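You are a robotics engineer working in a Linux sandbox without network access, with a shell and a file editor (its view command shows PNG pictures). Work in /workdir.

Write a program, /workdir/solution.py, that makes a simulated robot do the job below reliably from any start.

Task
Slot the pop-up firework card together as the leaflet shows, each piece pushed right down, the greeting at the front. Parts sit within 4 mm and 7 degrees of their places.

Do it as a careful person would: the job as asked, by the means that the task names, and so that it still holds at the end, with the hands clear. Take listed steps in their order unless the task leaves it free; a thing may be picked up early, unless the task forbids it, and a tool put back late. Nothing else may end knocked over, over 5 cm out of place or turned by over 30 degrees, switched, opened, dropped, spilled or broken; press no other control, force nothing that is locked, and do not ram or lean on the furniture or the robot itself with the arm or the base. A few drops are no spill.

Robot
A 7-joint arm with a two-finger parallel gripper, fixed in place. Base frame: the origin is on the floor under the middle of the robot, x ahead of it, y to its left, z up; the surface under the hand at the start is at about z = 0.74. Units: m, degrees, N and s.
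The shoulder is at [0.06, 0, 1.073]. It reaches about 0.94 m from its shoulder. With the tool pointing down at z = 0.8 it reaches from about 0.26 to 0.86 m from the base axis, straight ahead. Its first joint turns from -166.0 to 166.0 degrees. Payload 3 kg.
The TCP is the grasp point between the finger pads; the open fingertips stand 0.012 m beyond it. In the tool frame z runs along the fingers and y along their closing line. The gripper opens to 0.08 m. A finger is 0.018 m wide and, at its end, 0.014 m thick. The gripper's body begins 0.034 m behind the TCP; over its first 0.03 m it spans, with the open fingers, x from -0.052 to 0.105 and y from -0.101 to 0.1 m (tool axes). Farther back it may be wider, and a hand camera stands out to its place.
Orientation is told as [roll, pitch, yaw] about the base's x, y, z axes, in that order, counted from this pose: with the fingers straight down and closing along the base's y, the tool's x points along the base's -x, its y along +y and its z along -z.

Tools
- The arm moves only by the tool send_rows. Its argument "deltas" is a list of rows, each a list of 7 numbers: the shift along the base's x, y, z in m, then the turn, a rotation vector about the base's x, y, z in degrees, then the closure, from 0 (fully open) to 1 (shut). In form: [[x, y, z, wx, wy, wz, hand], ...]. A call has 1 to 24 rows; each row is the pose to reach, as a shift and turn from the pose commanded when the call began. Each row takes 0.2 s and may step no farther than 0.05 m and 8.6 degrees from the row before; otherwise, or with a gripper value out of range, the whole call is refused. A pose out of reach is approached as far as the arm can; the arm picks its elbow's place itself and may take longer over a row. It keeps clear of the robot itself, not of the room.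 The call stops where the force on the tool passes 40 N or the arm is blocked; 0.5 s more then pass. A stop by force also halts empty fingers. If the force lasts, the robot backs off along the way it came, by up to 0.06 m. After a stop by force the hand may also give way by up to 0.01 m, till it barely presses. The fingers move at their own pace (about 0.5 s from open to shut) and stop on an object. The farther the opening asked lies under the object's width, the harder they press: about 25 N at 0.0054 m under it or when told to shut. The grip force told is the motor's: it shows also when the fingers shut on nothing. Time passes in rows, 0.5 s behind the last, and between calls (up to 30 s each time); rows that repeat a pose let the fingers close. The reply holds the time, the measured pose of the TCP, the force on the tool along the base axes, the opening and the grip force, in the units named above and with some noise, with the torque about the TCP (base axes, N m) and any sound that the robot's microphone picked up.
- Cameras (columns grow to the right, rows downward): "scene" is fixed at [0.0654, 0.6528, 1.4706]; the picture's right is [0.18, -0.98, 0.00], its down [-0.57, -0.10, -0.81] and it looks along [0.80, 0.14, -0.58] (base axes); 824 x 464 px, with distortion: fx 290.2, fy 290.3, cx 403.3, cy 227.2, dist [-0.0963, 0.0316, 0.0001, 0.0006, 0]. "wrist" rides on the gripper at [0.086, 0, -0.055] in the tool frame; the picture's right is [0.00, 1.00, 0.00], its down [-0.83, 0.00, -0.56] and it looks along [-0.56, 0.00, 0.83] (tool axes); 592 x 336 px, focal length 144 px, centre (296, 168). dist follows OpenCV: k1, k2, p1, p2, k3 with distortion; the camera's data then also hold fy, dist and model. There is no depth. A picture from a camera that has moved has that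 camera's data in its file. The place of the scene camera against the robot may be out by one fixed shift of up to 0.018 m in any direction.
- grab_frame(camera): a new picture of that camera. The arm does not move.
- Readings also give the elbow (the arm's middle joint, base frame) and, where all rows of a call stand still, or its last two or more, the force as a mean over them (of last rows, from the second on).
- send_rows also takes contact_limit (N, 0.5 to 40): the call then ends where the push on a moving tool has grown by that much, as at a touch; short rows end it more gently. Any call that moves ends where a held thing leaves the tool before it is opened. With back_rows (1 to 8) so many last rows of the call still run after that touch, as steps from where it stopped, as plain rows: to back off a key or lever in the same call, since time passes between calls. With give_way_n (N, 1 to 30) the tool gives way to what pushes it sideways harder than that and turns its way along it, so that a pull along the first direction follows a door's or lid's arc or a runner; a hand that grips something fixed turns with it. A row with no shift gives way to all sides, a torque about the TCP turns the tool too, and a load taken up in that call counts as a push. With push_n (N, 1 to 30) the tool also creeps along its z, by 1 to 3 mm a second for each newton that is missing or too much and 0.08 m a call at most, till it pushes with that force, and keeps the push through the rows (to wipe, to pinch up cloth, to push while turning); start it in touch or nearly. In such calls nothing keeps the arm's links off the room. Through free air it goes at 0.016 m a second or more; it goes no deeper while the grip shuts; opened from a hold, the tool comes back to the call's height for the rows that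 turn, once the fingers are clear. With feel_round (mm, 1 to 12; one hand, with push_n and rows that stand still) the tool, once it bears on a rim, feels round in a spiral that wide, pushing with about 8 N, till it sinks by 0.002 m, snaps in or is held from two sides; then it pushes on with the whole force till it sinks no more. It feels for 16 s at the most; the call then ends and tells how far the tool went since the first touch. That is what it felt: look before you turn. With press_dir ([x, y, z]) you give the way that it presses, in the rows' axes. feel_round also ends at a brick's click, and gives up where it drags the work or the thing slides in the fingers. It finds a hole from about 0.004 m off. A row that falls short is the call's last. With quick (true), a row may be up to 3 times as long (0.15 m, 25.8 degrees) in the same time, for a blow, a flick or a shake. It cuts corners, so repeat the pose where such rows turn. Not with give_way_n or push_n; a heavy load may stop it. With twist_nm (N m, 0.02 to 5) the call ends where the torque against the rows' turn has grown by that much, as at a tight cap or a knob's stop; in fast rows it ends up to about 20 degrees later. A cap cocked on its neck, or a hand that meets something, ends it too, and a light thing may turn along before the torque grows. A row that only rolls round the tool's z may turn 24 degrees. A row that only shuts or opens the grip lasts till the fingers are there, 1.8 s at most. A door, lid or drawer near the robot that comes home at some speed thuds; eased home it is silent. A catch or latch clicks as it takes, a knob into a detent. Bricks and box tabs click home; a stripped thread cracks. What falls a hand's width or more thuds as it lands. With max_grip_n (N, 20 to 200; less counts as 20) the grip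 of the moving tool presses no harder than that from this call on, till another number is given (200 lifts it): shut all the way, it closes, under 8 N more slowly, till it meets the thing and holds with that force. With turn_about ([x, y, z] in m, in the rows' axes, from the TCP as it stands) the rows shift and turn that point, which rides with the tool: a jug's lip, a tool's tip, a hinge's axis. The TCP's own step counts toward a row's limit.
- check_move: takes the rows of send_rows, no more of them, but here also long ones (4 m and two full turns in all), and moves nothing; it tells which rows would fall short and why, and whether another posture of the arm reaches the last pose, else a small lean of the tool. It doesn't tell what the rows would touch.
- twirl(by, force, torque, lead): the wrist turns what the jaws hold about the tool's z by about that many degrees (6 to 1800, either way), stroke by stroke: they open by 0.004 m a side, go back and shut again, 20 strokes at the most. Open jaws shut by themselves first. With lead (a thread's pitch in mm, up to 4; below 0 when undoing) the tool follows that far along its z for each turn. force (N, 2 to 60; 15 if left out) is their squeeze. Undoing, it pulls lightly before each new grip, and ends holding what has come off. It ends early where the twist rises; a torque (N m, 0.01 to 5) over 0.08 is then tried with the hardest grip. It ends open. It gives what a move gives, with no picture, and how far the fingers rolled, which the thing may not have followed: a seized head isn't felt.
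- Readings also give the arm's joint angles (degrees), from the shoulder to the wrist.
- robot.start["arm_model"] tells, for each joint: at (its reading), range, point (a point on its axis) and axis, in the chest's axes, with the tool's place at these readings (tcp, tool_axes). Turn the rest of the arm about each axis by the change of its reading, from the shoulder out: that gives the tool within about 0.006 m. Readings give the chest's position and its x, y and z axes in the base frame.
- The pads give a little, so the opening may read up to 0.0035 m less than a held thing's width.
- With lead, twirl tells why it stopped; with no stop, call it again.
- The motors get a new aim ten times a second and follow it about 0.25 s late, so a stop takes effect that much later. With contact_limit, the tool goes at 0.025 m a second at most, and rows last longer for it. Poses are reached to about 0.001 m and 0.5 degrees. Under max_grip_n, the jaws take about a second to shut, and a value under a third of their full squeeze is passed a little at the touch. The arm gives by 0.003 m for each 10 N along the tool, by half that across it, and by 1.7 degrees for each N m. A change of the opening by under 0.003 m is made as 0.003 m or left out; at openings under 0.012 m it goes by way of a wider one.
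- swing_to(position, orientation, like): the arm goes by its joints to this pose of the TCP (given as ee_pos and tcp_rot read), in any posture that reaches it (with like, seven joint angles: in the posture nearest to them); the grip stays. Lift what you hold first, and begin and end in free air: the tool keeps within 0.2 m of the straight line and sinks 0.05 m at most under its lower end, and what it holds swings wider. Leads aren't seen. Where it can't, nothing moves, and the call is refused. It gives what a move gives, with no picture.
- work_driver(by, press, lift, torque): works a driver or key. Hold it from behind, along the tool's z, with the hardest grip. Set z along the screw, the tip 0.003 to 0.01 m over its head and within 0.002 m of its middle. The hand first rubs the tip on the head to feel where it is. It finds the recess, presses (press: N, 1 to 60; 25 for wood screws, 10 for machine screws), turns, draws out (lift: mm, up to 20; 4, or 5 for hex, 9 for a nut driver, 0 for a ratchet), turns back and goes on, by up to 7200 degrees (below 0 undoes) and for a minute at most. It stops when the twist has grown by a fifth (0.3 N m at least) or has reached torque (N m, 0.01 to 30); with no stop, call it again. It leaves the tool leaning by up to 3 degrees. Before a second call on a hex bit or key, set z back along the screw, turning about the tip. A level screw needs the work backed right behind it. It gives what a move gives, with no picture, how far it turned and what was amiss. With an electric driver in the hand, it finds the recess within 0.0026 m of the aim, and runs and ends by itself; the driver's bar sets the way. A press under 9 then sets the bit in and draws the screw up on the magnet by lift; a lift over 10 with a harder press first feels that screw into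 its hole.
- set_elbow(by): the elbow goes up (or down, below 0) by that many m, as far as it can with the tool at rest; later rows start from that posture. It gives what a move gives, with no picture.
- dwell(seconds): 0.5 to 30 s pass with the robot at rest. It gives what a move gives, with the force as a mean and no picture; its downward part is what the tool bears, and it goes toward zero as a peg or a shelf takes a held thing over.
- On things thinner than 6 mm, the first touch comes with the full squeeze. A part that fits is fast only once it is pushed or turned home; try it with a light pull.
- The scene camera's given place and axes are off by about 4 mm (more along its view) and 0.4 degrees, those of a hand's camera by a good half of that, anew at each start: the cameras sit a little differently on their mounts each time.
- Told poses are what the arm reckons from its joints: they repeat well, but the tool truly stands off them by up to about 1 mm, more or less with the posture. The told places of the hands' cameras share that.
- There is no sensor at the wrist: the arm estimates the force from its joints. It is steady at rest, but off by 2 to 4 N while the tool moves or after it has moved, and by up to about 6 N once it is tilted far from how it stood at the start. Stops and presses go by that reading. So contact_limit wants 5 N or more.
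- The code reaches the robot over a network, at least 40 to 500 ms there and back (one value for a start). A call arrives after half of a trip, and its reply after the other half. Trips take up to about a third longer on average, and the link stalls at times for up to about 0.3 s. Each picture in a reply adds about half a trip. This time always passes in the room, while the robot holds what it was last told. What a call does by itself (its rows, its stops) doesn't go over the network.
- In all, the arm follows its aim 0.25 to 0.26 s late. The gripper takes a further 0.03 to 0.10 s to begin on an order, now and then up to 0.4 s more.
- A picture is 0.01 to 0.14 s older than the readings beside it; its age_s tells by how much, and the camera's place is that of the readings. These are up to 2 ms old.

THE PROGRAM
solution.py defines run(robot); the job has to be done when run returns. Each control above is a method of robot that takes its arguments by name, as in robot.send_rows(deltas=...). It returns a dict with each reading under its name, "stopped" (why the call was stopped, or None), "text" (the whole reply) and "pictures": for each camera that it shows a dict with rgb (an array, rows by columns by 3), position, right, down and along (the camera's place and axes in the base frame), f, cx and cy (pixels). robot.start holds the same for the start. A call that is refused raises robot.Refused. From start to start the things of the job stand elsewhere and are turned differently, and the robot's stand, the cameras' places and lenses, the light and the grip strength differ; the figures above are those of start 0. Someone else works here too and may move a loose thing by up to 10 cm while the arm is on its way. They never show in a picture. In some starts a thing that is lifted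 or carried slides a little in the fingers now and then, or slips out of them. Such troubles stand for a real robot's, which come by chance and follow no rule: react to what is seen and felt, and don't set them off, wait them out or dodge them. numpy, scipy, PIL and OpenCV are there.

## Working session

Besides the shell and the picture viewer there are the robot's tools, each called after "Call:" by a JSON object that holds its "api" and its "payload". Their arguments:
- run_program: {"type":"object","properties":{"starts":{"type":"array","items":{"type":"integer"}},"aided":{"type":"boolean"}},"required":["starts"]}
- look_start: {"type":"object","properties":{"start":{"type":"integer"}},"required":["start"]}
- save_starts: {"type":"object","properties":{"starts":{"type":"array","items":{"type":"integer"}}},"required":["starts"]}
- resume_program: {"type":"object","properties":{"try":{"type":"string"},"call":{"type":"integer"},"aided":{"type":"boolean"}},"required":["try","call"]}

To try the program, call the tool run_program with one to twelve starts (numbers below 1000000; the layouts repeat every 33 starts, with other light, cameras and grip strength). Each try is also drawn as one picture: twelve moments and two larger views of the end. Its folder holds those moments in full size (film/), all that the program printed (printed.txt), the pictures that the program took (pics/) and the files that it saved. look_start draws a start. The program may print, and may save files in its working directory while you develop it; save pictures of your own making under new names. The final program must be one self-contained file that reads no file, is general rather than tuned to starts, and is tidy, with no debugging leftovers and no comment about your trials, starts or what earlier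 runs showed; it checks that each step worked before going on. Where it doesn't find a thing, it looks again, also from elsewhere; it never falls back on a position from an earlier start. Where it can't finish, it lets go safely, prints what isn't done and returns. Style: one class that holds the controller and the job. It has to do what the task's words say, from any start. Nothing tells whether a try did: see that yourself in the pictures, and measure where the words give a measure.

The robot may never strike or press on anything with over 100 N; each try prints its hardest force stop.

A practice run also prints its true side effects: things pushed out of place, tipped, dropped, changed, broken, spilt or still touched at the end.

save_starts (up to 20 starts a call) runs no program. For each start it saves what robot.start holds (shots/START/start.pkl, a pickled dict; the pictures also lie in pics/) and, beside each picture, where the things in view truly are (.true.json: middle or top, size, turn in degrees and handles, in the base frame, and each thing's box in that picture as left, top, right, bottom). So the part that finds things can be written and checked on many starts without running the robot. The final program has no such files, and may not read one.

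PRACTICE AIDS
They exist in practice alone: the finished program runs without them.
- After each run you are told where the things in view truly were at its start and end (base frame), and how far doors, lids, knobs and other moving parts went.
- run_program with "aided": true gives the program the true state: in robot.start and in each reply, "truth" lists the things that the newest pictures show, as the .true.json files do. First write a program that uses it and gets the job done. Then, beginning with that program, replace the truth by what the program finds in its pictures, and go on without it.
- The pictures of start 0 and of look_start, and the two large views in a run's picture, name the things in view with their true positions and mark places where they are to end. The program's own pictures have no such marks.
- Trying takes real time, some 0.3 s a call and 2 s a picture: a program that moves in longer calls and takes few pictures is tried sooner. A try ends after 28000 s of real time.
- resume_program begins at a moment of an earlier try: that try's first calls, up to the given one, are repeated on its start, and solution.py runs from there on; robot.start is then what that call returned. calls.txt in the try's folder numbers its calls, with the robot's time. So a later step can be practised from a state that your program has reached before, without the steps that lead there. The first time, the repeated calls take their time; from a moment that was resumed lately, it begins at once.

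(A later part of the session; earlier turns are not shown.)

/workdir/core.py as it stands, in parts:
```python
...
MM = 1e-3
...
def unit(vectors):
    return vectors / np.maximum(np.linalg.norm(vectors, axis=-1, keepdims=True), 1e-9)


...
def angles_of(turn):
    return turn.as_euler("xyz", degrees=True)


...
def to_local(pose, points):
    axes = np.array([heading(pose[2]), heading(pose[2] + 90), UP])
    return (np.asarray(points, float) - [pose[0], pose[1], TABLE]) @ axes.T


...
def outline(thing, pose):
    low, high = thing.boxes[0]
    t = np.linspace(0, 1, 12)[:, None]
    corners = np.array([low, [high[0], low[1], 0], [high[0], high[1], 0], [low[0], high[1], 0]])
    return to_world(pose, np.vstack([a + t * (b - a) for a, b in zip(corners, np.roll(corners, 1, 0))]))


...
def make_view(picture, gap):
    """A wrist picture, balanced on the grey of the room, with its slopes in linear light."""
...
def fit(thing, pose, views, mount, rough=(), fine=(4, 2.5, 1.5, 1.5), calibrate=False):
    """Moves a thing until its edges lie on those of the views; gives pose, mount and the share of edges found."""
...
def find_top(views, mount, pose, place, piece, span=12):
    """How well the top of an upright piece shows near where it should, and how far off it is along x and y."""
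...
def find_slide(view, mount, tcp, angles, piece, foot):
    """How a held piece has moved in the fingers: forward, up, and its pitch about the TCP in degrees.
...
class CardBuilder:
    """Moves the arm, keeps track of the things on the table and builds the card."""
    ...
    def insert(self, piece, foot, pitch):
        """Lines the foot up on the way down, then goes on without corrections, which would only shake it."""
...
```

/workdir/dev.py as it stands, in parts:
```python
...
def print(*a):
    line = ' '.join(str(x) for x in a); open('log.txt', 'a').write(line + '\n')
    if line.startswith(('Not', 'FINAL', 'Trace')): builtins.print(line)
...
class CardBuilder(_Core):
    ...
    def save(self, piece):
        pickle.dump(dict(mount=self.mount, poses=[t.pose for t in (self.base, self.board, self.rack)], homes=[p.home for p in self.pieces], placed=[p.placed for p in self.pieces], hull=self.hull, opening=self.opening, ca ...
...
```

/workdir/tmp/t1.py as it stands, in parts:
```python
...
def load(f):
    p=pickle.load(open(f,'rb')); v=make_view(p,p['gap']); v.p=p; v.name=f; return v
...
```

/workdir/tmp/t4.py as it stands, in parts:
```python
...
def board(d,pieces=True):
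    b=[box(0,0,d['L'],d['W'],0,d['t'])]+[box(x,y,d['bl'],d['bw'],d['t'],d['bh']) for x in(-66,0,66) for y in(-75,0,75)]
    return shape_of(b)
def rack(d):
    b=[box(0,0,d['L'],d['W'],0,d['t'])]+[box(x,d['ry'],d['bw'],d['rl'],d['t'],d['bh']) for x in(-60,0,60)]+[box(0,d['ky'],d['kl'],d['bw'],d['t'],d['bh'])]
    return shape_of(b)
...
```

Call:
{"api": "run_program", "payload": {"starts": [104,110,111,112,113,114,115,116,117,118,119,120]}}

```text
start 104: the program ran to its end; ended at 958 s after 634 calls; force stops 0; side effects: none; picture: runs/068_start104/film.png
truly, at the start (base frame, m): pop-up card base middle [0.702, 0.354, 0.765], turned 170.0 degrees; slotted card strut middle [0.815, 0.199, 0.763], turned 23.0 degrees; slotted card strut middle [0.838, 0.143, 0.763], turned 23.0 degrees; slotted card strut middle [0.861, 0.088, 0.763], turned 23.0 degrees; short firework cut-out middle [0.449, 0.457, 0.781], turned -37.0 degrees; short firework cut-out middle [0.502, 0.417, 0.781], turned -37.0 degrees; short firework cut-out middle [0.397, 0.497, 0.781], turned -37.0 degrees; medium firework cut-out middle [0.547, 0.477, 0.794], turned -37.0 degrees; medium firework cut-out middle [0.442, 0.557, 0.794], turned -37.0 degrees; medium firework cut-out middle [0.495, 0.517, 0.794], turned -37.0 degrees; tall firework cut-out middle [0.489, 0.618, 0.807], turned -37.0 degrees; tall firework cut-out middle [0.594, 0.538, 0.807], turned -37.0 degrees; tall firework cut-out middle [0.541, 0.578, 0.807], turned -37.0 degrees; night sky backdrop middle [0.951, 0.191, 0.818], turned -67.0 degrees; cut-out board middle [0.495, 0.517, 0.751], turned -37.0 degrees
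truly, at the end (base frame, m): pop-up card base middle [0.689, 0.361, 0.765], turned -36.0 degrees; slotted card strut middle [0.657, 0.385, 0.776], turned 54.0 degrees; slotted card strut middle [0.689, 0.361, 0.776], turned 54.0 degrees; slotted card strut middle [0.722, 0.337, 0.776], turned 54.0 degrees; short firework cut-out middle [0.634, 0.354, 0.798], turned -36.0 degrees; short firework cut-out middle [0.666, 0.33, 0.798], turned -36.0 degrees; short firework cut-out middle [0.698, 0.306, 0.798], turned -36.0 degrees; medium firework cut-out middle [0.647, 0.373, 0.811], turned -36.0 degrees; medium firework cut-out middle [0.679, 0.349, 0.811], turned -36.0 degrees; medium firework cut-out middle [0.712, 0.325, 0.811], turned -36.0 degrees; tall firework cut-out middle [0.662, 0.392, 0.824], turned -36.0 degrees; tall firework cut-out middle [0.694, 0.369, 0.824], turned -36.0 degrees; tall firework cut-out middle [0.727, 0.345, 0.824], turned -36.0 degrees; night sky backdrop middle [0.712, 0.393, 0.835], turned -36.0 degrees; cut-out board middle [0.494, 0.517, 0.751], turned -37.0 degrees; strut board middle [0.873, 0.159, 0.751], turned -67.0 degrees

start 110: the program ran to its end; ended at 810 s after 543 calls; force stops 0; side effects: none; picture: runs/068_start110/film.png
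truly, at the start (base frame, m): pop-up card base middle [0.609, 0.26, 0.765], turned -128.0 degrees; slotted card strut middle [0.703, 0.114, 0.763], turned 33.0 degrees; slotted card strut middle [0.735, 0.063, 0.763], turned 33.0 degrees; slotted card strut middle [0.768, 0.013, 0.763], turned 33.0 degrees; short firework cut-out middle [0.368, 0.396, 0.781], turned -42.0 degrees; short firework cut-out middle [0.417, 0.351, 0.781], turned -42.0 degrees; short firework cut-out middle [0.319, 0.44, 0.781], turned -42.0 degrees; medium firework cut-out middle [0.467, 0.407, 0.794], turned -42.0 degrees; medium firework cut-out middle [0.369, 0.496, 0.794], turned -42.0 degrees; medium firework cut-out middle [0.418, 0.451, 0.794], turned -42.0 degrees; tall firework cut-out middle [0.421, 0.553, 0.807], turned -42.0 degrees; tall firework cut-out middle [0.519, 0.464, 0.807], turned -42.0 degrees; tall firework cut-out middle [0.47, 0.508, 0.807], turned -42.0 degrees; night sky backdrop middle [0.838, 0.129, 0.818], turned -57.0 degrees
truly, at the end (base frame, m): pop-up card base middle [0.612, 0.262, 0.765], turned -42.0 degrees; slotted card strut middle [0.583, 0.288, 0.776], turned 48.0 degrees; slotted card strut middle [0.613, 0.262, 0.776], turned 48.0 degrees; slotted card strut middle [0.643, 0.235, 0.776], turned 48.0 degrees; short firework cut-out middle [0.557, 0.26, 0.798], turned -42.0 degrees; short firework cut-out middle [0.587, 0.233, 0.798], turned -42.0 degrees; short firework cut-out middle [0.617, 0.207, 0.798], turned -42.0 degrees; medium firework cut-out middle [0.573, 0.276, 0.811], turned -42.0 degrees; medium firework cut-out middle [0.602, 0.25, 0.811], turned -42.0 degrees; medium firework cut-out middle [0.632, 0.224, 0.811],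 turned -42.0 degrees; tall firework cut-out middle [0.59, 0.295, 0.824], turned -42.0 degrees; tall firework cut-out middle [0.619, 0.269, 0.824], turned -42.0 degrees; tall firework cut-out middle [0.649, 0.242, 0.824], turned -42.0 degrees; night sky backdrop middle [0.639, 0.291, 0.835], turned -42.0 degrees; strut board middle [0.755, 0.082, 0.751], turned -57.0 degrees; cut-out board middle [0.418, 0.452, 0.751], turned -42.0 degrees

start 111: the program ran to its end; ended at 823 s after 592 calls; force stops 0; side effects: none; picture: runs/068_start111/film.png
truly, at the start (base frame, m): pop-up card base middle [0.545, 0.328, 0.765], turned -175.0 degrees; slotted card strut middle [0.682, 0.182, 0.763], turned 56.0 degrees; slotted card strut middle [0.732, 0.149, 0.763], turned 56.0 degrees; slotted card strut middle [0.782, 0.115, 0.763], turned 56.0 degrees; short firework cut-out middle [0.332, 0.495, 0.781], turned -45.0 degrees; short firework cut-out middle [0.379, 0.448, 0.781], turned -45.0 degrees; short firework cut-out middle [0.286, 0.542, 0.781], turned -45.0 degrees; medium firework cut-out middle [0.432, 0.501, 0.794], turned -45.0 degrees; medium firework cut-out middle [0.339, 0.595, 0.794], turned -45.0 degrees; medium firework cut-out middle [0.385, 0.548, 0.794], turned -45.0 degrees; tall firework cut-out middle [0.393, 0.649, 0.807], turned -45.0 degrees; tall firework cut-out middle [0.486, 0.556, 0.807], turned -45.0 degrees; tall firework cut-out middle [0.44, 0.602, 0.807], turned -45.0 degrees; night sky backdrop middle [0.8, 0.25, 0.818], turned -34.0 degrees; cut-out board middle [0.385, 0.548, 0.751], turned -45.0 degrees
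truly, at the end (base frame, m): pop-up card base middle [0.548, 0.33, 0.765], turned -46.0 degrees; slotted card strut middle [0.52, 0.359, 0.776], turned 44.0 degrees; slotted card strut middle [0.548, 0.331, 0.776], turned 44.0 degrees; slotted card strut middle [0.576, 0.302, 0.776], turned 44.0 degrees; short firework cut-out middle [0.492, 0.332, 0.798], turned -46.0 degrees; short firework cut-out middle [0.52, 0.304, 0.798], turned -46.0 degrees; short firework cut-out middle [0.548, 0.275, 0.798], turned -46.0 degrees; medium firework cut-out middle [0.51, 0.348, 0.811], turned -46.0 degrees; medium firework cut-out middle [0.538, 0.319, 0.811], turned -46.0 degrees; medium firework cut-out middle [0.565, 0.291, 0.811], turned -46.0 degrees; tall firework cut-out middle [0.527, 0.366, 0.824], turned -46.0 degrees; tall firework cut-out middle [0.555, 0.337, 0.824], turned -46.0 degrees; tall firework cut-out middle [0.583, 0.308, 0.824], turned -46.0 degrees; night sky backdrop middle [0.576, 0.358, 0.835], turned -46.0 degrees; strut board middle [0.747, 0.18, 0.751], turned -34.0 degrees; cut-out board middle [0.386, 0.547, 0.751], turned -45.0 degrees

start 112: the program ran to its end; ended at 915 s after 573 calls; force stops 0; side effects: none; picture: runs/068_start112/film.png
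truly, at the start (base frame, m): pop-up card base middle [0.713, -0.049, 0.765], turned 10.0 degrees; slotted card strut middle [0.726, -0.255, 0.763], turned -6.0 degrees; slotted card strut middle [0.72, -0.315, 0.763], turned -6.0 degrees; slotted card strut middle [0.715, -0.374, 0.763], turned -6.0 degrees; short firework cut-out middle [0.69, 0.176, 0.781], turned -90.0 degrees; short firework cut-out middle [0.691, 0.11, 0.781], turned -90.0 degrees; short firework cut-out middle [0.69, 0.242, 0.781], turned -90.0 degrees; medium firework cut-out middle [0.766, 0.11, 0.794], turned -90.0 degrees; medium firework cut-out middle [0.765, 0.242, 0.794], turned -90.0 degrees; medium firework cut-out middle [0.765, 0.176, 0.794], turned -90.0 degrees; tall firework cut-out middle [0.842, 0.243, 0.807], turned -90.0 degrees; tall firework cut-out middle [0.843, 0.111, 0.807], turned -90.0 degrees; tall firework cut-out middle [0.842, 0.177, 0.807], turned -90.0 degrees; night sky backdrop middle [0.842, -0.326, 0.818], turned -96.0 degrees; strut board middle [0.76, -0.319, 0.751], turned -96.0 degrees
truly, at the end (base frame, m): pop-up card base middle [0.715, -0.076, 0.765], turned -90.0 degrees; slotted card strut middle [0.716, -0.036, 0.776], turned 0.0 degrees; slotted card strut middle [0.716, -0.075, 0.776], turned -1.0 degrees; slotted card strut middle [0.715, -0.116, 0.776], turned -1.0 degrees; short firework cut-out middle [0.677, -0.035, 0.798], turned -91.0 degrees; short firework cut-out middle [0.677, -0.075, 0.798], turned -90.0 degrees; short firework cut-out middle [0.676, -0.115, 0.798], turned -91.0 degrees; medium firework cut-out middle [0.7, -0.036, 0.811], turned -90.0 degrees; medium firework cut-out middle [0.7, -0.075, 0.811], turned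 -91.0 degrees; medium firework cut-out middle [0.7, -0.116, 0.811], turned -91.0 degrees; tall firework cut-out middle [0.725, -0.035, 0.824], turned -90.0 degrees; tall firework cut-out middle [0.726, -0.076, 0.824], turned -91.0 degrees; tall firework cut-out middle [0.724, -0.116, 0.824], turned -91.0 degrees; night sky backdrop middle [0.754, -0.076, 0.835], turned -91.0 degrees; strut board middle [0.757, -0.318, 0.751], turned -96.0 degrees; cut-out board middle [0.765, 0.176, 0.751], turned -90.0 degrees

start 113: the program ran to its end; ended at 837 s after 617 calls; force stops 0; side effects: none; picture: runs/068_start113/film.png
truly, at the start (base frame, m): pop-up card base middle [0.71, 0.281, 0.765], turned -113.0 degrees; slotted card strut middle [0.786, 0.137, 0.763], turned 47.0 degrees; slotted card strut middle [0.83, 0.097, 0.763], turned 47.0 degrees; slotted card strut middle [0.874, 0.056, 0.763], turned 47.0 degrees; short firework cut-out middle [0.405, 0.431, 0.781], turned -46.0 degrees; short firework cut-out middle [0.451, 0.383, 0.781], turned -46.0 degrees; short firework cut-out middle [0.359, 0.478, 0.781], turned -46.0 degrees; medium firework cut-out middle [0.505, 0.436, 0.794], turned -46.0 degrees; medium firework cut-out middle [0.413, 0.53, 0.794], turned -46.0 degrees; medium firework cut-out middle [0.459, 0.483, 0.794], turned -46.0 degrees; tall firework cut-out middle [0.468, 0.584, 0.807], turned -46.0 degrees; tall firework cut-out middle [0.56, 0.489, 0.807], turned -46.0 degrees; tall firework cut-out middle [0.514, 0.536, 0.807], turned -46.0 degrees; night sky backdrop middle [0.914, 0.186, 0.818], turned -43.0 degrees; cut-out board middle [0.459, 0.483, 0.751], turned -46.0 degrees; yellow baby t-shirt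 middle [0.249, 0.76, 0.748], its own corners (two of the hem, then the upper outer ends) [[0.143, 0.731, 0.742], [0.148, 0.725, 0.755], [0.153, 0.831, 0.745], [0.158, 0.844, 0.749]], the middle of its top edge [0.25, 0.651, 0.761], 32% lying open
truly, at the end (base frame, m): pop-up card base middle [0.689, 0.31, 0.765], turned -46.0 degrees; slotted card strut middle [0.662, 0.339, 0.776], turned 44.0 degrees; slotted card strut middle [0.689, 0.311, 0.776], turned 44.0 degrees; slotted card strut middle [0.717, 0.282, 0.776], turned 44.0 degrees; short firework cut-out middle [0.634, 0.312, 0.798], turned -46.0 degrees; short firework cut-out middle [0.661, 0.284, 0.798], turned -46.0 degrees; short firework cut-out middle [0.689, 0.255, 0.798], turned -46.0 degrees; medium firework cut-out middle [0.65, 0.329, 0.811], turned -46.0 degrees; medium firework cut-out middle [0.679, 0.299, 0.811], turned -46.0 degrees; medium firework cut-out middle [0.706, 0.271, 0.811], turned -46.0 degrees; tall firework cut-out middle [0.668, 0.346, 0.824], turned -46.0 degrees; tall firework cut-out middle [0.696, 0.317, 0.824], turned -46.0 degrees; tall firework cut-out middle [0.724, 0.288, 0.824], turned -46.0 degrees; night sky backdrop middle [0.718, 0.338, 0.835], turned -46.0 degrees; pop-up card leaflet middle [0.788, 0.534, 0.873], turned -47.0 degrees; strut board middle [0.857, 0.126, 0.751], turned -42.0 degrees

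start 114: the program ran to its end; ended at 1500 s after 1182 calls; force stops 0; side effects: none; picture: runs/068_start114/film.png
truly, at the start (base frame, m): pop-up card base middle [0.577, 0.272, 0.765], turned 80.0 degrees; slotted card strut middle [0.719, 0.174, 0.763], turned 48.0 degrees; slotted card strut middle [0.764, 0.134, 0.763], turned 48.0 degrees; slotted card strut middle [0.809, 0.094, 0.763], turned 48.0 degrees; short firework cut-out middle [0.381, 0.456, 0.781], turned -47.0 degrees; short firework cut-out middle [0.426, 0.408, 0.781], turned -47.0 degrees; short firework cut-out middle [0.336, 0.504, 0.781], turned -47.0 degrees; medium firework cut-out middle [0.481, 0.46, 0.794], turned -47.0 degrees; medium firework cut-out middle [0.39, 0.556, 0.794], turned -47.0 degrees; medium firework cut-out middle [0.436, 0.508, 0.794], turned -47.0 degrees; tall firework cut-out middle [0.446, 0.609, 0.807], turned -47.0 degrees; tall firework cut-out middle [0.537, 0.513, 0.807], turned -47.0 degrees; tall firework cut-out middle [0.491, 0.561, 0.807], turned -47.0 degrees; night sky backdrop middle [0.846, 0.225, 0.818], turned -42.0 degrees; strut board middle [0.791, 0.164, 0.751], turned -42.0 degrees
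truly, at the end (base frame, m): pop-up card base middle [0.579, 0.274, 0.765], turned -46.0 degrees; slotted card strut middle [0.552, 0.303, 0.776], turned 44.0 degrees; slotted card strut middle [0.58, 0.274, 0.776], turned 44.0 degrees; slotted card strut middle [0.607, 0.246, 0.776], turned 44.0 degrees; short firework cut-out middle [0.524, 0.276, 0.798], turned -46.0 degrees; short firework cut-out middle [0.552, 0.247, 0.798], turned -46.0 degrees; short firework cut-out middle [0.598, 0.2, 0.8], turned -44.0 degrees; medium firework cut-out middle [0.54, 0.293, 0.811], turned -46.0 degrees; medium firework cut-out middle [0.571, 0.261, 0.811], turned -45.0 degrees; medium firework cut-out middle [0.598, 0.233, 0.811], turned -46.0 degrees; tall firework cut-out middle [0.558, 0.31, 0.824], turned -46.0 degrees; tall firework cut-out middle [0.586, 0.281, 0.824], turned -46.0 degrees; tall firework cut-out middle [0.614, 0.252, 0.824], turned -46.0 degrees; night sky backdrop middle [0.607, 0.302, 0.835], turned -46.0 degrees; strut board middle [0.79, 0.164, 0.751], turned -42.0 degrees; cut-out board middle [0.434, 0.507, 0.751], turned -47.0 degrees
Not finished: some pieces still lean in their slots.
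Not in the card: nothing

start 115: the program ran to its end; ended at 905 s after 539 calls; force stops 0; side effects: none; picture: runs/068_start115/film.png
truly, at the start (base frame, m): pop-up card base middle [0.58, 0.392, 0.765], turned 37.0 degrees; slotted card strut middle [0.694, 0.229, 0.763], turned 45.0 degrees; slotted card strut middle [0.736, 0.187, 0.763], turned 45.0 degrees; slotted card strut middle [0.778, 0.144, 0.763], turned 45.0 degrees; short firework cut-out middle [0.332, 0.495, 0.781], turned -45.0 degrees; short firework cut-out middle [0.379, 0.448, 0.781], turned -45.0 degrees; short firework cut-out middle [0.286, 0.542, 0.781], turned -45.0 degrees; medium firework cut-out middle [0.432, 0.501, 0.794], turned -45.0 degrees; medium firework cut-out middle [0.339, 0.595, 0.794], turned -45.0 degrees; medium firework cut-out middle [0.385, 0.548, 0.794], turned -45.0 degrees; tall firework cut-out middle [0.393, 0.649, 0.807], turned -45.0 degrees; tall firework cut-out middle [0.486, 0.556, 0.807], turned -45.0 degrees; tall firework cut-out middle [0.44, 0.602, 0.807], turned -45.0 degrees; night sky backdrop middle [0.823, 0.273, 0.818], turned -45.0 degrees; cut-out board middle [0.385, 0.548, 0.751], turned -45.0 degrees
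truly, at the end (base frame, m): pop-up card base middle [0.58, 0.393, 0.765], turned -45.0 degrees; slotted card strut middle [0.552, 0.422, 0.776], turned 45.0 degrees; slotted card strut middle [0.581, 0.394, 0.776], turned 45.0 degrees; slotted card strut middle [0.609, 0.365, 0.776], turned 45.0 degrees; short firework cut-out middle [0.525, 0.394, 0.798], turned -45.0 degrees; short firework cut-out middle [0.553, 0.366, 0.798], turned -45.0 degrees; short firework cut-out middle [0.581, 0.338, 0.798], turned -45.0 degrees; medium firework cut-out middle [0.541, 0.411, 0.811], turned -45.0 degrees; medium firework cut-out middle [0.57, 0.382, 0.811], turned -45.0 degrees; medium firework cut-out middle [0.598, 0.354, 0.811], turned -45.0 degrees; tall firework cut-out middle [0.559, 0.428, 0.824], turned -45.0 degrees; tall firework cut-out middle [0.587, 0.4, 0.824], turned -45.0 degrees; tall firework cut-out middle [0.616, 0.372, 0.824], turned -45.0 degrees; night sky backdrop middle [0.609, 0.421, 0.835], turned -45.0 degrees; cut-out board middle [0.385, 0.548, 0.751], turned -45.0 degrees; strut board middle [0.764, 0.215, 0.751], turned -45.0 degrees

start 116: the program ran to its end; ended at 432 s after 318 calls; force stops 0; side effects: none; picture: runs/068_start116/film.png
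truly, at the start (base frame, m): pop-up card base middle [0.473, 0.362, 0.765], turned 152.0 degrees; slotted card strut middle [0.655, 0.213, 0.763], turned 63.0 degrees; slotted card strut middle [0.708, 0.185, 0.763], turned 63.0 degrees; slotted card strut middle [0.761, 0.157, 0.763], turned 63.0 degrees; short firework cut-out middle [0.295, 0.535, 0.781], turned -38.0 degrees; short firework cut-out middle [0.347, 0.494, 0.781], turned -38.0 degrees; short firework cut-out middle [0.244, 0.576, 0.781], turned -38.0 degrees; medium firework cut-out middle [0.394, 0.553, 0.794], turned -38.0 degrees; medium firework cut-out middle [0.29, 0.635, 0.794], turned -38.0 degrees; medium firework cut-out middle [0.342, 0.594, 0.794], turned -38.0 degrees; tall firework cut-out middle [0.337, 0.695, 0.807], turned -38.0 degrees; tall firework cut-out middle [0.441, 0.614, 0.807], turned -38.0 degrees; tall firework cut-out middle [0.389, 0.654, 0.807], turned -38.0 degrees; night sky backdrop middle [0.764, 0.294, 0.818], turned -27.0 degrees; cut-out board middle [0.342, 0.594, 0.751], turned -38.0 degrees
truly, at the end (base frame, m): pop-up card base middle [0.475, 0.364, 0.765], turned -39.0 degrees; slotted card strut middle [0.444, 0.389, 0.776], turned 51.0 degrees; slotted card strut middle [0.475, 0.364, 0.776], turned 51.0 degrees; slotted card strut middle [0.506, 0.339, 0.776], turned 51.0 degrees; short firework cut-out middle [0.419, 0.358, 0.798], turned -39.0 degrees; short firework cut-out middle [0.393, 0.423, 0.756], turned -38.0 degrees; short firework cut-out middle [0.482, 0.309, 0.798], turned -39.0 degrees; medium firework cut-out middle [0.393, 0.553, 0.794], turned -38.0 degrees; medium firework cut-out middle [0.289, 0.634, 0.794], turned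 -38.0 degrees; medium firework cut-out middle [0.341, 0.593, 0.794], turned -39.0 degrees; tall firework cut-out middle [0.335, 0.693, 0.807], turned -38.0 degrees; tall firework cut-out middle [0.44, 0.613, 0.807], turned -38.0 degrees; tall firework cut-out middle [0.388, 0.654, 0.807], turned -38.0 degrees; night sky backdrop middle [0.764, 0.293, 0.818], turned -27.0 degrees; cut-out board middle [0.341, 0.593, 0.751], turned -38.0 degrees; strut board middle [0.727, 0.22, 0.751], turned -27.0 degrees
Trouble: the short yellow cut-out slipped out of the fingers.
Not finished: a fallen piece could not be picked up.
Not in the card: short yellow cut-out, medium yellow cut-out, medium teal cut-out, medium pink cut-out, tall teal cut-out, tall pink cut-out, tall yellow cut-out, backdrop

start 117: the program ran to its end; ended at 811 s after 569 calls; force stops 0; side effects: none; picture: runs/068_start117/film.png
truly, at the start (base frame, m): pop-up card base middle [0.637, 0.406, 0.765], turned 88.0 degrees; slotted card strut middle [0.71, 0.231, 0.763], turned 48.0 degrees; slotted card strut middle [0.755, 0.191, 0.763], turned 48.0 degrees; slotted card strut middle [0.8, 0.151, 0.763], turned 48.0 degrees; short firework cut-out middle [0.356, 0.543, 0.781], turned -45.0 degrees; short firework cut-out middle [0.403, 0.496, 0.781], turned -45.0 degrees; short firework cut-out middle [0.31, 0.589, 0.781], turned -45.0 degrees; medium firework cut-out middle [0.456, 0.549, 0.794], turned -45.0 degrees; medium firework cut-out middle [0.363, 0.642, 0.794], turned -45.0 degrees; medium firework cut-out middle [0.409, 0.596, 0.794], turned -45.0 degrees; tall firework cut-out middle [0.417, 0.697, 0.807], turned -45.0 degrees; tall firework cut-out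 middle [0.51, 0.603, 0.807], turned -45.0 degrees; tall firework cut-out middle [0.464, 0.65, 0.807], turned -45.0 degrees; night sky backdrop middle [0.837, 0.283, 0.818], turned -42.0 degrees; cut-out board middle [0.409, 0.596, 0.751], turned -45.0 degrees
truly, at the end (base frame, m): pop-up card base middle [0.641, 0.409, 0.765], turned -45.0 degrees; slotted card strut middle [0.612, 0.437, 0.776], turned 45.0 degrees; slotted card strut middle [0.641, 0.409, 0.776], turned 45.0 degrees; slotted card strut middle [0.669, 0.381, 0.776], turned 45.0 degrees; short firework cut-out middle [0.585, 0.409, 0.798], turned -45.0 degrees; short firework cut-out middle [0.613, 0.382, 0.798], turned -45.0 degrees; short firework cut-out middle [0.642, 0.353, 0.798], turned -45.0 degrees; medium firework cut-out middle [0.601, 0.426, 0.811], turned -45.0 degrees; medium firework cut-out middle [0.63, 0.398, 0.811], turned -45.0 degrees; medium firework cut-out middle [0.658, 0.37, 0.811], turned -45.0 degrees; tall firework cut-out middle [0.619, 0.444, 0.824], turned -45.0 degrees; tall firework cut-out middle [0.647, 0.416, 0.824], turned -45.0 degrees; tall firework cut-out middle [0.676, 0.388, 0.824], turned -45.0 degrees; night sky backdrop middle [0.668, 0.437, 0.835], turned -45.0 degrees; strut board middle [0.781, 0.221, 0.751], turned -41.0 degrees; pop-up card leaflet middle [0.876, 0.563, 0.873], turned -52.0 degrees

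start 118: the program ran to its end; ended at 695 s after 559 calls; force stops 0; side effects: none; picture: runs/068_start118/film.png
truly, at the start (base frame, m): pop-up card base middle [0.565, 0.304, 0.765], turned -125.0 degrees; slotted card strut middle [0.738, 0.15, 0.763], turned 52.0 degrees; slotted card strut middle [0.785, 0.114, 0.763], turned 52.0 degrees; slotted card strut middle [0.832, 0.077, 0.763], turned 52.0 degrees; short firework cut-out middle [0.368, 0.47, 0.781], turned -45.0 degrees; short firework cut-out middle [0.415, 0.423, 0.781], turned -45.0 degrees; short firework cut-out middle [0.322, 0.517, 0.781], turned -45.0 degrees; medium firework cut-out middle [0.468, 0.476, 0.794], turned -45.0 degrees; medium firework cut-out middle [0.375, 0.57, 0.794], turned -45.0 degrees; medium firework cut-out middle [0.421, 0.523, 0.794], turned -45.0 degrees; tall firework cut-out middle [0.429, 0.624, 0.807], turned -45.0 degrees; tall firework cut-out middle [0.522, 0.53, 0.807], turned -45.0 degrees; tall firework cut-out middle [0.476, 0.577, 0.807], turned -45.0 degrees; night sky backdrop middle [0.86, 0.21, 0.818], turned -38.0 degrees; cut-out board middle [0.421, 0.523, 0.751], turned -45.0 degrees
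truly, at the end (base frame, m): pop-up card base middle [0.566, 0.306, 0.765], turned -45.0 degrees; slotted card strut middle [0.537, 0.334, 0.776], turned 45.0 degrees; slotted card strut middle [0.566, 0.306, 0.776], turned 45.0 degrees; slotted card strut middle [0.594, 0.278, 0.776], turned 45.0 degrees; short firework cut-out middle [0.51, 0.307, 0.798], turned -45.0 degrees; short firework cut-out middle [0.538, 0.279, 0.798], turned -44.0 degrees; short firework cut-out middle [0.567, 0.251, 0.798], turned -44.0 degrees; medium firework cut-out middle [0.526, 0.323, 0.811], turned -45.0 degrees; medium firework cut-out middle [0.558, 0.298, 0.811], turned -44.0 degrees; medium firework cut-out middle [0.583, 0.267, 0.811], turned -45.0 degrees; tall firework cut-out middle [0.544, 0.341, 0.824], turned -45.0 degrees; tall firework cut-out middle [0.572, 0.313, 0.824], turned -45.0 degrees; tall firework cut-out middle [0.601, 0.284, 0.824], turned -45.0 degrees; night sky backdrop middle [0.593, 0.334, 0.835], turned -44.0 degrees; cut-out board middle [0.42, 0.522, 0.751], turned -45.0 degrees; strut board middle [0.809, 0.145, 0.751], turned -37.0 degrees

start 119: the program ran to its end; ended at 713 s after 558 calls; force stops 0; side effects: none; picture: runs/068_start119/film.png
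truly, at the start (base frame, m): pop-up card base middle [0.608, 0.37, 0.765], turned -62.0 degrees; slotted card strut middle [0.745, 0.2, 0.763], turned 22.0 degrees; slotted card strut middle [0.768, 0.145, 0.763], turned 22.0 degrees; slotted card strut middle [0.791, 0.089, 0.763], turned 22.0 degrees; short firework cut-out middle [0.354, 0.484, 0.781], turned -47.0 degrees; short firework cut-out middle [0.399, 0.436, 0.781], turned -47.0 degrees; short firework cut-out middle [0.309, 0.532, 0.781], turned -47.0 degrees; medium firework cut-out middle [0.454, 0.487, 0.794], turned -47.0 degrees; medium firework cut-out middle [0.363, 0.583, 0.794], turned -47.0 degrees; medium firework cut-out middle [0.409, 0.535, 0.794], turned -47.0 degrees; tall firework cut-out middle [0.419, 0.636, 0.807], turned -47.0 degrees; tall firework cut-out middle [0.51, 0.54, 0.807], turned -47.0 degrees; tall firework cut-out middle [0.465, 0.588, 0.807], turned -47.0 degrees; night sky backdrop middle [0.881, 0.192, 0.818], turned -68.0 degrees; cut-out board middle [0.409, 0.535, 0.751], turned -47.0 degrees
truly, at the end (base frame, m): pop-up card base middle [0.611, 0.373, 0.765], turned -47.0 degrees; slotted card strut middle [0.583, 0.402, 0.776], turned 43.0 degrees; slotted card strut middle [0.611, 0.373, 0.776], turned 43.0 degrees; slotted card strut middle [0.638, 0.344, 0.776], turned 43.0 degrees; short firework cut-out middle [0.555, 0.375, 0.798], turned -46.0 degrees; short firework cut-out middle [0.582, 0.347, 0.798], turned -47.0 degrees; short firework cut-out middle [0.61, 0.318, 0.798], turned -47.0 degrees; medium firework cut-out middle [0.572, 0.392, 0.811], turned -47.0 degrees; medium firework cut-out middle [0.599, 0.363, 0.811], turned -47.0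 degrees; medium firework cut-out middle [0.627, 0.333, 0.811], turned -47.0 degrees; tall firework cut-out middle [0.59, 0.409, 0.824], turned -47.0 degrees; tall firework cut-out middle [0.617, 0.38, 0.824], turned -47.0 degrees; tall firework cut-out middle [0.645, 0.351, 0.824], turned -47.0 degrees; night sky backdrop middle [0.639, 0.4, 0.835], turned -46.0 degrees; cut-out board middle [0.408, 0.535, 0.751], turned -47.0 degrees; strut board middle [0.803, 0.16, 0.751], turned -67.0 degrees

start 120: the program ran to its end; ended at 614 s after 506 calls; force stops 0; side effects: none; picture: runs/068_start120/film.png
truly, at the start (base frame, m): pop-up card base middle [0.392, 0.388, 0.765], turned -74.0 degrees; slotted card strut middle [0.59, 0.227, 0.763], turned 60.0 degrees; slotted card strut middle [0.642, 0.197, 0.763], turned 60.0 degrees; slotted card strut middle [0.693, 0.166, 0.763], turned 60.0 degrees; short firework cut-out middle [0.226, 0.536, 0.781], turned -42.0 degrees; short firework cut-out middle [0.275, 0.491, 0.781], turned -42.0 degrees; short firework cut-out middle [0.177, 0.58, 0.781], turned -42.0 degrees; medium firework cut-out middle [0.326, 0.547, 0.794], turned -42.0 degrees; medium firework cut-out middle [0.228, 0.635, 0.794], turned -42.0 degrees; medium firework cut-out middle [0.277, 0.591, 0.794], turned -42.0 degrees; tall firework cut-out middle [0.28, 0.692, 0.807], turned -42.0 degrees; tall firework cut-out middle [0.377, 0.604, 0.807], turned -42.0 degrees; tall firework cut-out middle [0.328, 0.648, 0.807], turned -42.0 degrees; night sky backdrop middle [0.704, 0.302, 0.818], turned -30.0 degrees; strut board middle [0.662, 0.231, 0.751], turned -30.0 degrees
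truly, at the end (base frame, m): pop-up card base middle [0.39, 0.385, 0.765], turned -43.0 degrees; slotted card strut middle [0.362, 0.413, 0.776], turned 47.0 degrees; slotted card strut middle [0.391, 0.386, 0.776], turned 46.0 degrees; slotted card strut middle [0.42, 0.358, 0.776], turned 46.0 degrees; short firework cut-out middle [0.337, 0.383, 0.798], turned -43.0 degrees; short firework cut-out middle [0.364, 0.357, 0.798], turned -44.0 degrees; short firework cut-out middle [0.393, 0.33, 0.798], turned -43.0 degrees; medium firework cut-out middle [0.351, 0.402, 0.811], turned -43.0 degrees; medium firework cut-out middle [0.381, 0.374, 0.811], turned -43.0 degrees; medium firework cut-out middle [0.409, 0.347, 0.811], turned -44.0 degrees; tall firework cut-out middle [0.368, 0.42, 0.824], turned -43.0 degrees; tall firework cut-out middle [0.397, 0.392, 0.824], turned -44.0 degrees; tall firework cut-out middle [0.426, 0.365, 0.824], turned -44.0 degrees; night sky backdrop middle [0.418, 0.414, 0.835], turned -43.0 degrees; cut-out board middle [0.276, 0.591, 0.751], turned -42.0 degrees; strut board middle [0.662, 0.231, 0.751], turned -30.0 degrees
```

```bash
cd /workdir; ls runs/067_start100/film; ls runs/067_start100/pics | grep -v wrist | head
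```

```text
00_0s.png
01_44s.png
02_70s.png
03_104s.png
04_146s.png
05_181s.png
06_250s.png
07_312s.png
08_430s.png
09_593s.png
10_658s.png
11_747s.png
000_scene.json
000_scene.png
```

```bash
cd /workdir && sed -n 80,200p dev.py | cut -c1-260; cat mk.py; cat runs/068_start114/printed.txt; ls runs/068_start114/pics/*.png | wc -l; ls runs/068_start116/pics/*.png | wc -l
```

```text
        self.tag = 'seek ' + piece.name; r = super().seek(piece)
        if r is None: print('! seek v%d' % (self.n - 1), 'NOT FOUND', [(to_local(self.base.pose, t['centre']) * 1e3).round() for t in [self.nearest(piece, piece.lost)] if t]); return r
        foot, turn = r; c = foot + turn.apply(piece.height / 2 * UP); x, y, z = turn.as_matrix().T
        t = self.nearest(piece, c)
        print('! seek v%d c%d' % (self.n - 1, self.calls + self.n), '/'.join('%.2f' % x for x in LAST[-len(piece.signs):]), (to_local(self.base.pose, c) * 1e3).round(), 'yaw %d roll %d tilt %d' % (wrap(np.degrees(np.arctan2(x[1], x[0])) - self.base.pose[2], 18
              *(['err', ((c - t['centre']) * 1e3).round(), t['tilt']] if t else [])); return r
    def reaches(self, *a):
        self.calls += 1; return super().reaches(*a)
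    def pick(self, piece, g):
        self.tag = 'grip'; r = super().pick(piece, g)
        print('!  %s w%d rp %d,%d%s%s' % ('grip' if hasattr(g, 'side') else 'scoop', g.opening * 1e3 - 12, *g.angles[:2], ' ready' * bool(g.ready), ' stands' * bool(getattr(g, 'stands', 0))), 'ok' if r else 'MISSED %.1f' % (self.state['finger_gap'] * 1e3)); re
    def drag(self, piece, *a):
        self.tag = 'drag'; c = piece.lost; r = super().drag(piece, *a); print('!  drag', r, ((to_local(self.base.pose, piece.lost) - to_local(self.base.pose, c)) * 1e3).round()); return r
    def shove(self, piece, *a):
        self.tag = 'shove'; c = piece.lost; r = super().shove(piece, *a); print('!  shove', r, ((to_local(self.rack.pose, piece.lost) - to_local(self.rack.pose, c)) * 1e3).round()); return r
    def inspect(self):
        self.tag = 'inspect'; r = super().inspect(); print(self.quiet + 'HEADS', ' '.join('%.2f(%+.1f,%+.1f)' % (s, *(d[:2] * 1e3)) for _, s, d in r)); print(self.quiet + 'FINAL', self.card()); return r
    acts = []
    def lead(self, piece, off):
        self.tag = 'lead'; self.acts.append('l%d' % (self.pieces.index(piece) - 3)); r = super().lead(piece, off); print('! landed' if piece.lost is not None else ' lead', piece.name, (off * 1e3).round(1), r); return r
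    def tidy(self):
        self.quiet = ' '; self.acts = []
        try: super().tidy()
        finally: print('FINAL', self.card(), '[' + ' '.join(self.acts) + ']')
    def run(self):
        self.trace = []
        try: super().run()
        except Exception: print(traceback.format_exc())
        pickle.dump(self.trace, open('trace.pk', 'wb')); print('cpu', time.process_time())
"""mk.py rundir state exp.py : builds solution.py = core + dev + restored state + experiment"""
import sys, pickle, numpy as np
d, n, exp = sys.argv[1:4]
s = pickle.load(open('runs/%s/state%02d.pk' % (d, int(n)), 'rb'))
lit = repr({k: (np.array(v).tolist() if k != 'placed' else v) for k, v in s.items()})
open('solution.py', 'w').write(open('core.py').read() + open('dev.py').read() + '''
STATE = %s
_Dev = CardBuilder
class CardBuilder(_Dev):
    def restore(self):
        self.mount = np.array(STATE['mount']); self.hull = np.array(STATE['hull']); self.opening = STATE['opening']
        for t, p in zip((self.base, self.board, self.rack), STATE['poses']): t.pose = np.array(p)
        for p, h, q in zip(self.pieces, STATE['homes'], STATE['placed']): p.home, p.placed = np.array(h), q
    def things(self, word=''):
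        return [t for t in self.truth or [] if word in t['name']]
''' % lit + open(exp).read())
print('state call', s['call'])
Not finished: some pieces still lean in their slots.
Not in the card: nothing
120
58
```

```bash
cd /workdir && cat > tmp/lst.py <<'E'
import sys,json,glob,numpy as np
sys.path.insert(0,'.')
from core import *
d=sys.argv[1]; pose=np.array(eval(sys.argv[2]))
fs=sorted(glob.glob(d+'/pics/*_wrist.json'),key=lambda s:int(s.split('/')[-1].split('_')[0]))
for f in fs[int(sys.argv[3]):int(sys.argv[4])]:
    j=json.load(open(f)); print(f.split('/')[-1][:-11],(to_local(pose,j['position'])*1e3).round(),end='; ')
E
python3 tmp/lst.py runs/068_start114 "[0.579,0.274,-46]" 24 50
```

```text
193 [ 46. -40. 196.]; 217 [-116.  -18.  204.]; 228 [ 86. -41. 197.]; 252 [-247.  -17.  205.]; 263 [127. -40. 196.]; 282 [ -93. -133.  266.]; 284 [  93. -133.  266.]; 286 [  -1. -147.  265.]; 291 [-114.   55.  205.]; 301 [ 45. -13. 231.]; 327 [-247.   57.  205.]; 337 [ 86. -14. 230.]; 363 [-181.   57.  204.]; 374 [126. -13. 229.]; 398 [ -94. -132.  266.]; 400 [  93. -132.  266.]; 402 [  -1. -147.  265.]; 406 [-248.  131.  220.]; 417 [ 47.  14. 265.]; 442 [-115.  130.  220.]; 452 [ 86.  12. 264.]; 478 [-182.  131.  220.]; 489 [125.  13. 264.]; 514 [ -93. -133.  266.]; 516 [  93. -133.  265.]; 518 [  -1. -147.  265.]; 
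```

```bash
cd /workdir && python3 - <<'E'
from PIL import Image
d='runs/068_start114/pics/%d_wrist.png'
ims=[Image.open(d%n).crop((196,90,396,260)).resize((400,340),Image.LANCZOS) for n in (263,286,374,402,489,518)]
W=Image.new('RGB',(1200,680))
for i,m in enumerate(ims): W.paste(m,(i%3*400,i//3*340))
W.save('tmp/a.png')
import glob
fs=sorted(glob.glob('runs/068_start116/pics/*_wrist.png'),key=lambda s:int(s.split('/')[-1].split('_')[0]))
print([f.split('/')[-1][:3] for f in fs[24:]])
ims=[Image.open(f).crop((176,60,416,264)).resize((400,340),Image.LANCZOS) for f in fs[-9:-3]]
for i,m in enumerate(ims): W.paste(m,(i%3*400,i//3*340))
W.save('tmp/b.png')
E
```

```text
['174', '201', '212', '235', '249', '251', '254', '256', '258', '260', '266', '276', '301', '303', '305', '309', '311', '314', '316', '318', '320', '326', '328', '330', '334', '336', '338', '340', '343', '345', '351', '353', '356']
```

View /workdir/tmp/a.png

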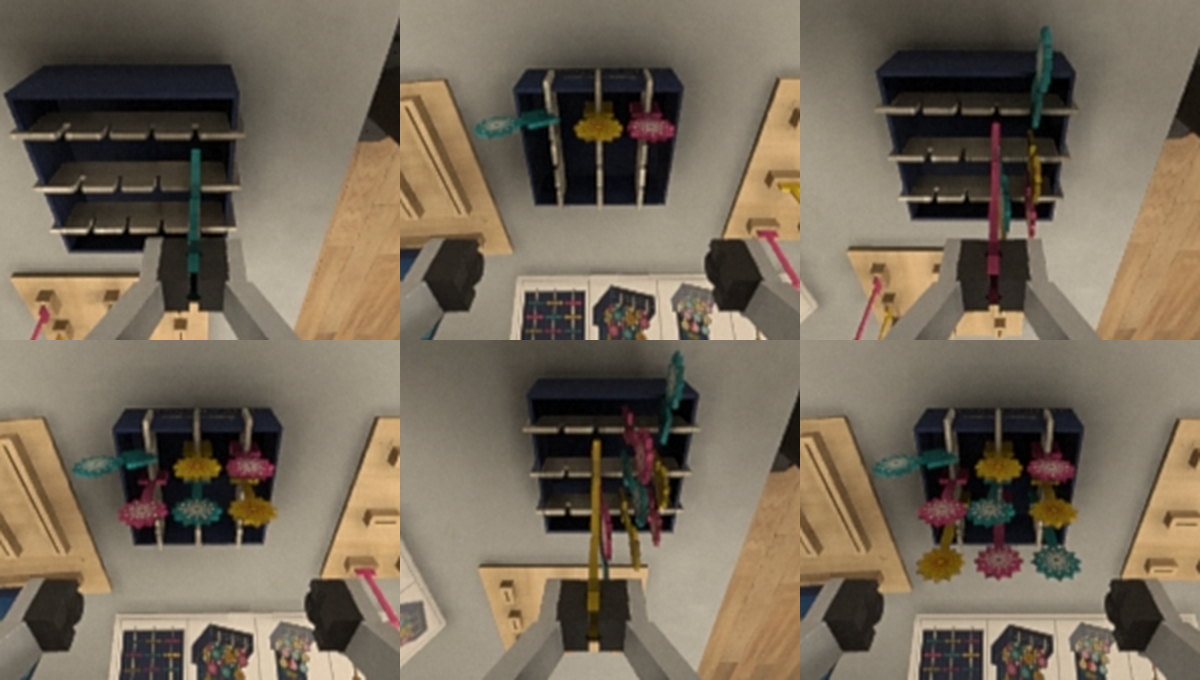

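View /workdir/tmp/b.png

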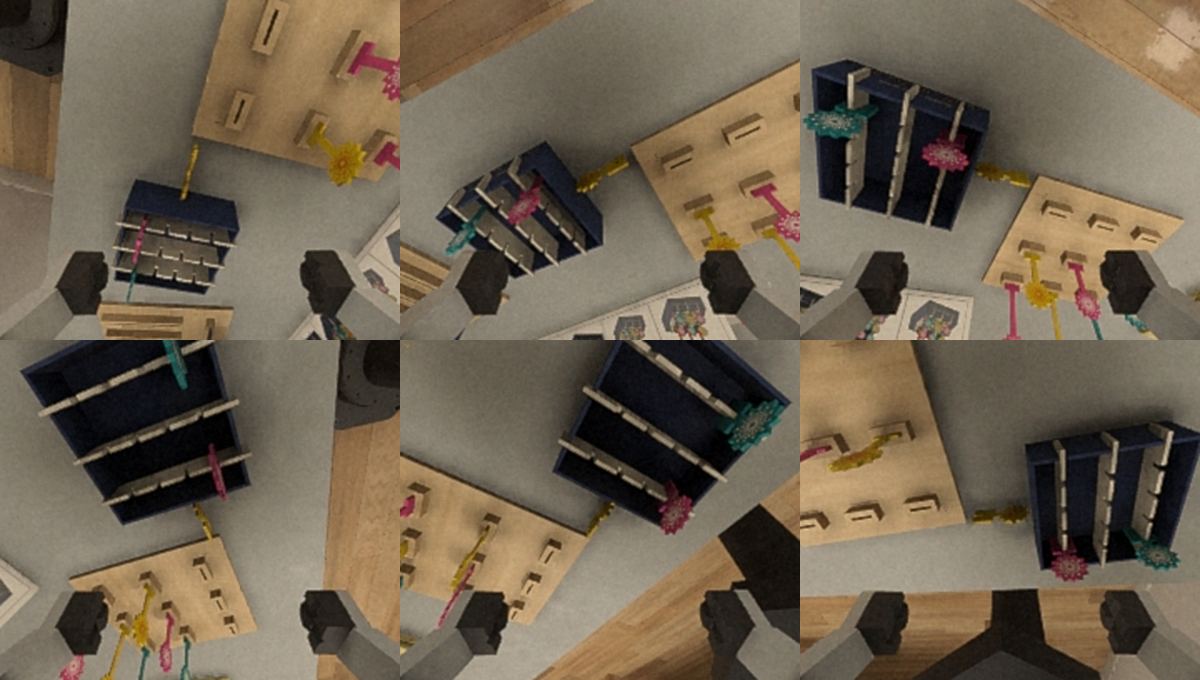

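```bash
cd /workdir && cat runs/068_start114/pics/286_wrist.json | head -c 500; echo; cat > tmp/re.py <<'E'
import sys,json,glob,numpy as np,pickle
sys.path.insert(0,'.')
from core import *
from PIL import Image
np.set_printoptions(suppress=True,precision=3,linewidth=200)
def nums(d): return sorted(int(s.split('/')[-1].split('_')[0]) for s in glob.glob('runs/'+d+'/pics/*_wrist.json'))
def view(d,n,gap=0.08):
    p=json.load(open('runs/%s/pics/%03d_wrist.json'%(d,n))); p['rgb']=np.array(Image.open('runs/%s/pics/%03d_wrist.png'%(d,n)).convert('RGB'))
    return make_view(p,gap)
def rebuild(d,base0,base,board,rack,rack0=None):
    class R: start={"chest position":[0,0,1.073],'ee_pos':[0.45,0.3,0.95],'tcp_rot':[0,0,50],'finger_gap':0.08}
    b=CardBuilder(R()); ns=nums(d)
    ns=[n for n in ns if np.linalg.norm(view(d,n).place[:2]-base0[:2])<0.02 and n<40][:8]
    _,b.mount,sh=fit(b.base,np.array(base0),[view(d,n) for n in ns],np.zeros(6),fine=(6,4,2.5,1.5,1.5),calibrate=True)
    b.base.pose,b.board.pose,b.rack.pose=map(lambda p:np.array(p,float),(base,board,rack))
    b.hull=ConvexHull(np.vstack([outline(t,p) for t,p in zip(b.things,(base0,board,rack0 or rack))])[:,:2]).equations
    return b
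E
mv tmp/re.py tmp/rb.py
cat > tmp/t1.py <<'E'
from rb import *
d='068_start114'
b=rebuild(d,[0.577,0.272,80],[0.579,0.274,-46],[0.434,0.507,-47],[0.79,0.164,-42]); print(b.mount)
for ns in ((282,284,286),(398,400,402),(514,516,518)):
    vs=[view(d,n) for n in ns]; b.base.pose=fit(b.base,b.base.pose,vs[-1:],b.mount)[0]
    print([(round(float(s),2),(o[:2]*1e3).round(1).tolist()) for p in b.cutouts[:3] for s,o in [find_top(vs,b.mount,b.base.pose,p.slot,p)]])
E
python3 tmp/t1.py
python3 - <<'E'
import glob,re,numpy as np
np.set_printoptions(suppress=True,precision=2,linewidth=200)
rows={0:[],1:[],2:[],3:[]}
for f in glob.glob('/workdir/runs/0[56]*/log.txt'):
    for l in open(f):
        if 'HEADS' in l:
            m=re.findall(r'([-\d.]+)\(([-+\d.]+),([-+\d.]+)\)',l)
            if len(m) in (3,6,9,10):
                for i,x in enumerate(m): rows[i//3].append([float(v) for v in x])
for k,r in rows.items():
    r=np.array(r); q=[0,0.3,1,3,50,97,99,99.7,100]; print(k,len(r)); print(np.percentile(r,q,axis=0).T)
E
```

```text
{"position": [0.4725, 0.1729, 1.0051], "right": [-0.6864, 0.7272, -0.005], "down": [0.5997, 0.5699, 0.5618], "along": [0.4114, 0.3826, -0.8272], "f": 143.9, "cx": 296.0, "cy": 168.0, "age_s": 0.033}
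[0. 0. 0. 0. 0. 0.]
[(0.5, [0.7, 3.6]), (0.5, [0.2, 2.7]), (0.38, [10.0, -7.5])]
[(0.45, [0.2, 1.6]), (0.49, [3.0, 1.8]), (0.36, [9.6, -7.4])]
[(0.5, [-0.3, 3.1]), (0.46, [1.7, 2.1]), (0.37, [9.7, -7.5])]
0 492
[[ 0.    0.03  0.06  0.43  0.51  0.59  0.61  0.62  0.64]
 [-6.7  -5.57 -4.8  -3.65 -0.2   2.25  3.73  6.11  7.2 ]
 [-0.9  -0.45 -0.11  0.2   1.9   3.73  4.31  4.7   5.3 ]]
1 414
[[  0.01   0.07   0.1    0.5    0.67   0.78   0.79   0.8    0.82]
 [-11.1  -11.   -10.4   -6.22   0.     5.72   6.29  10.35  10.8 ]
 [ -7.5   -7.3   -6.99  -6.    -5.05   2.68   5.9    6.25   6.6 ]]
2 342
[[  0.     0.02   0.06   0.61   0.84   0.91   0.91   0.91   0.91]
 [-12.   -12.   -12.    -4.38  -0.2    7.88   8.3    8.5   12.  ]
 [-11.3  -10.8  -10.08  -9.1   -7.7    0.78   5.86   6.1    7.8 ]]
3 78
[[  0.     0.    -0.     0.01   0.84   0.89   1.01   1.01   1.01]
 [ -3.4   -3.01  -2.09  -1.34   0.3    2.3    4.72   4.98   5.1 ]
 [-11.8  -11.78 -11.72 -11.67  -0.3    5.08   7.72   8.48   8.8 ]]
```

```bash
cd /workdir && sed -i 's/if np.linalg.norm(view(d,n).place\[:2\]-base0\[:2\])<0.02 and n<40/if n<40 and abs(np.linalg.norm(view(d,n).place[:2]-base0[:2])-0.086)<0.015 and view(d,n).place[2]<1.05/' tmp/rb.py && cat >> tmp/t1.py <<'E'
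for n,p in zip((193,228,263),b.cutouts):
    v=view(d,n,0.003)
    ax=v.axes  # right=tool y, 
    ty=ax[0]; tx=-0.83*ax[1]-0.56*ax[2]; tz=-0.56*ax[1]+0.83*ax[2]; tx,tz=unit(tx),unit(tz)
    tcp=v.place-0.086*tx+0.055*tz; ang=angles_of(Rotation.from_matrix(np.array([-tx,ty,-tz]).T))
    print(n,(to_local(b.base.pose,tcp)*1e3).round(1),ang,find_slide(v,b.mount,tcp,ang,p,np.array([-1,0,-58.5])*MM)*[1e3,1e3,1])
W=Image.new('RGB',(900,560))
for i,n in enumerate((193,228,263)): W.paste(Image.open('runs/%s/pics/%d_wrist.png'%(d,n)).crop((266,145,326,257)).resize((300,560),Image.LANCZOS).point(lambda x:min(255,int(x*1.8))),(300*i,0))
W.save('tmp/a.png')
E
python3 tmp/t1.py; grep -n grab runs/068_start114/calls.txt | sed -n 24,31p | tr '\n' ';'; sed -n 228,262p runs/068_start114/calls.txt | tr '\n' ';'; ls tmp/e*.py | tail -3; cat $(ls -t tmp/e*.py | head -1)
```

```text
[ 0.002  0.     0.002 -0.144 -0.028  0.091]
[(0.49, [0.4, 3.1]), (0.53, [-0.2, 2.0]), (0.39, [9.2, -8.5])]
[(0.46, [-0.6, 0.9]), (0.51, [2.5, 1.0]), (0.38, [9.0, -8.5])]
[(0.5, [-0.6, 2.1]), (0.47, [1.4, 1.5]), (0.38, [8.8, -8.7])]
193 [-40.5 -39.8 141.4] [  0.201  -0.121 133.971] [-0.055  0.115  1.539]
228 [ -0.6 -40.4 142.3] [  0.039  -0.217 133.741] [-0.422  0.023  0.201]
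263 [ 40.5 -40.3 141.8] [  0.338  -0.29  133.838] [-0.011  0.218  0.106]
163:163 227.3 s grab_frame;185:185 251.3 s grab_frame;195:195 264.6 s grab_frame;217:217 289.5 s grab_frame;227:227 303.8 s grab_frame;245:245 327.3 s grab_frame;247:247 330.5 s grab_frame;249:249 332.6 s grab_frame;228 304.9 s send_rows;229 305.7 s send_rows;230 306.6 s send_rows;231 307.4 s send_rows;232 308.3 s send_rows;233 309.1 s send_rows;234 310.0 s send_rows;235 313.1 s send_rows;236 313.9 s send_rows;237 314.8 s send_rows;238 315.6 s send_rows;239 316.7 s send_rows;240 318.1 s send_rows;241 319.8 s send_rows;242 321.4 s send_rows;243 322.7 s send_rows;244 327.1 s send_rows;245 327.3 s grab_frame;246 330.4 s send_rows;247 330.5 s grab_frame;248 332.4 s send_rows;249 332.6 s grab_frame;250 334.4 s send_rows;251 337.6 s send_rows;252 338.7 s send_rows;253 338.9 s grab_frame;254 339.9 s send_rows;255 341.7 s send_rows;256 343.1 s send_rows;257 345.0 s send_rows;258 346.3 s send_rows;259 347.2 s send_rows;260 349.1 s send_rows;261 350.4 s send_rows;262 351.4 s send_rows;tmp/e8.py
tmp/e9.py
tmp/ev.py
    def build(self):
        self.restore(); print('FINAL', self.state['text'])
        print('FINAL', self.robot.check_move(deltas=[[-0.036, 0.036, 0, 0, 0, 0, 0.75]])['text'])
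        self.state = self.robot.set_elbow(by=0.2); print('FINAL', self.state['text'])
        print('FINAL', self.robot.check_move(deltas=[[-0.036, 0.036, 0, 0, 0, 0, 0.75]])['text'])
```

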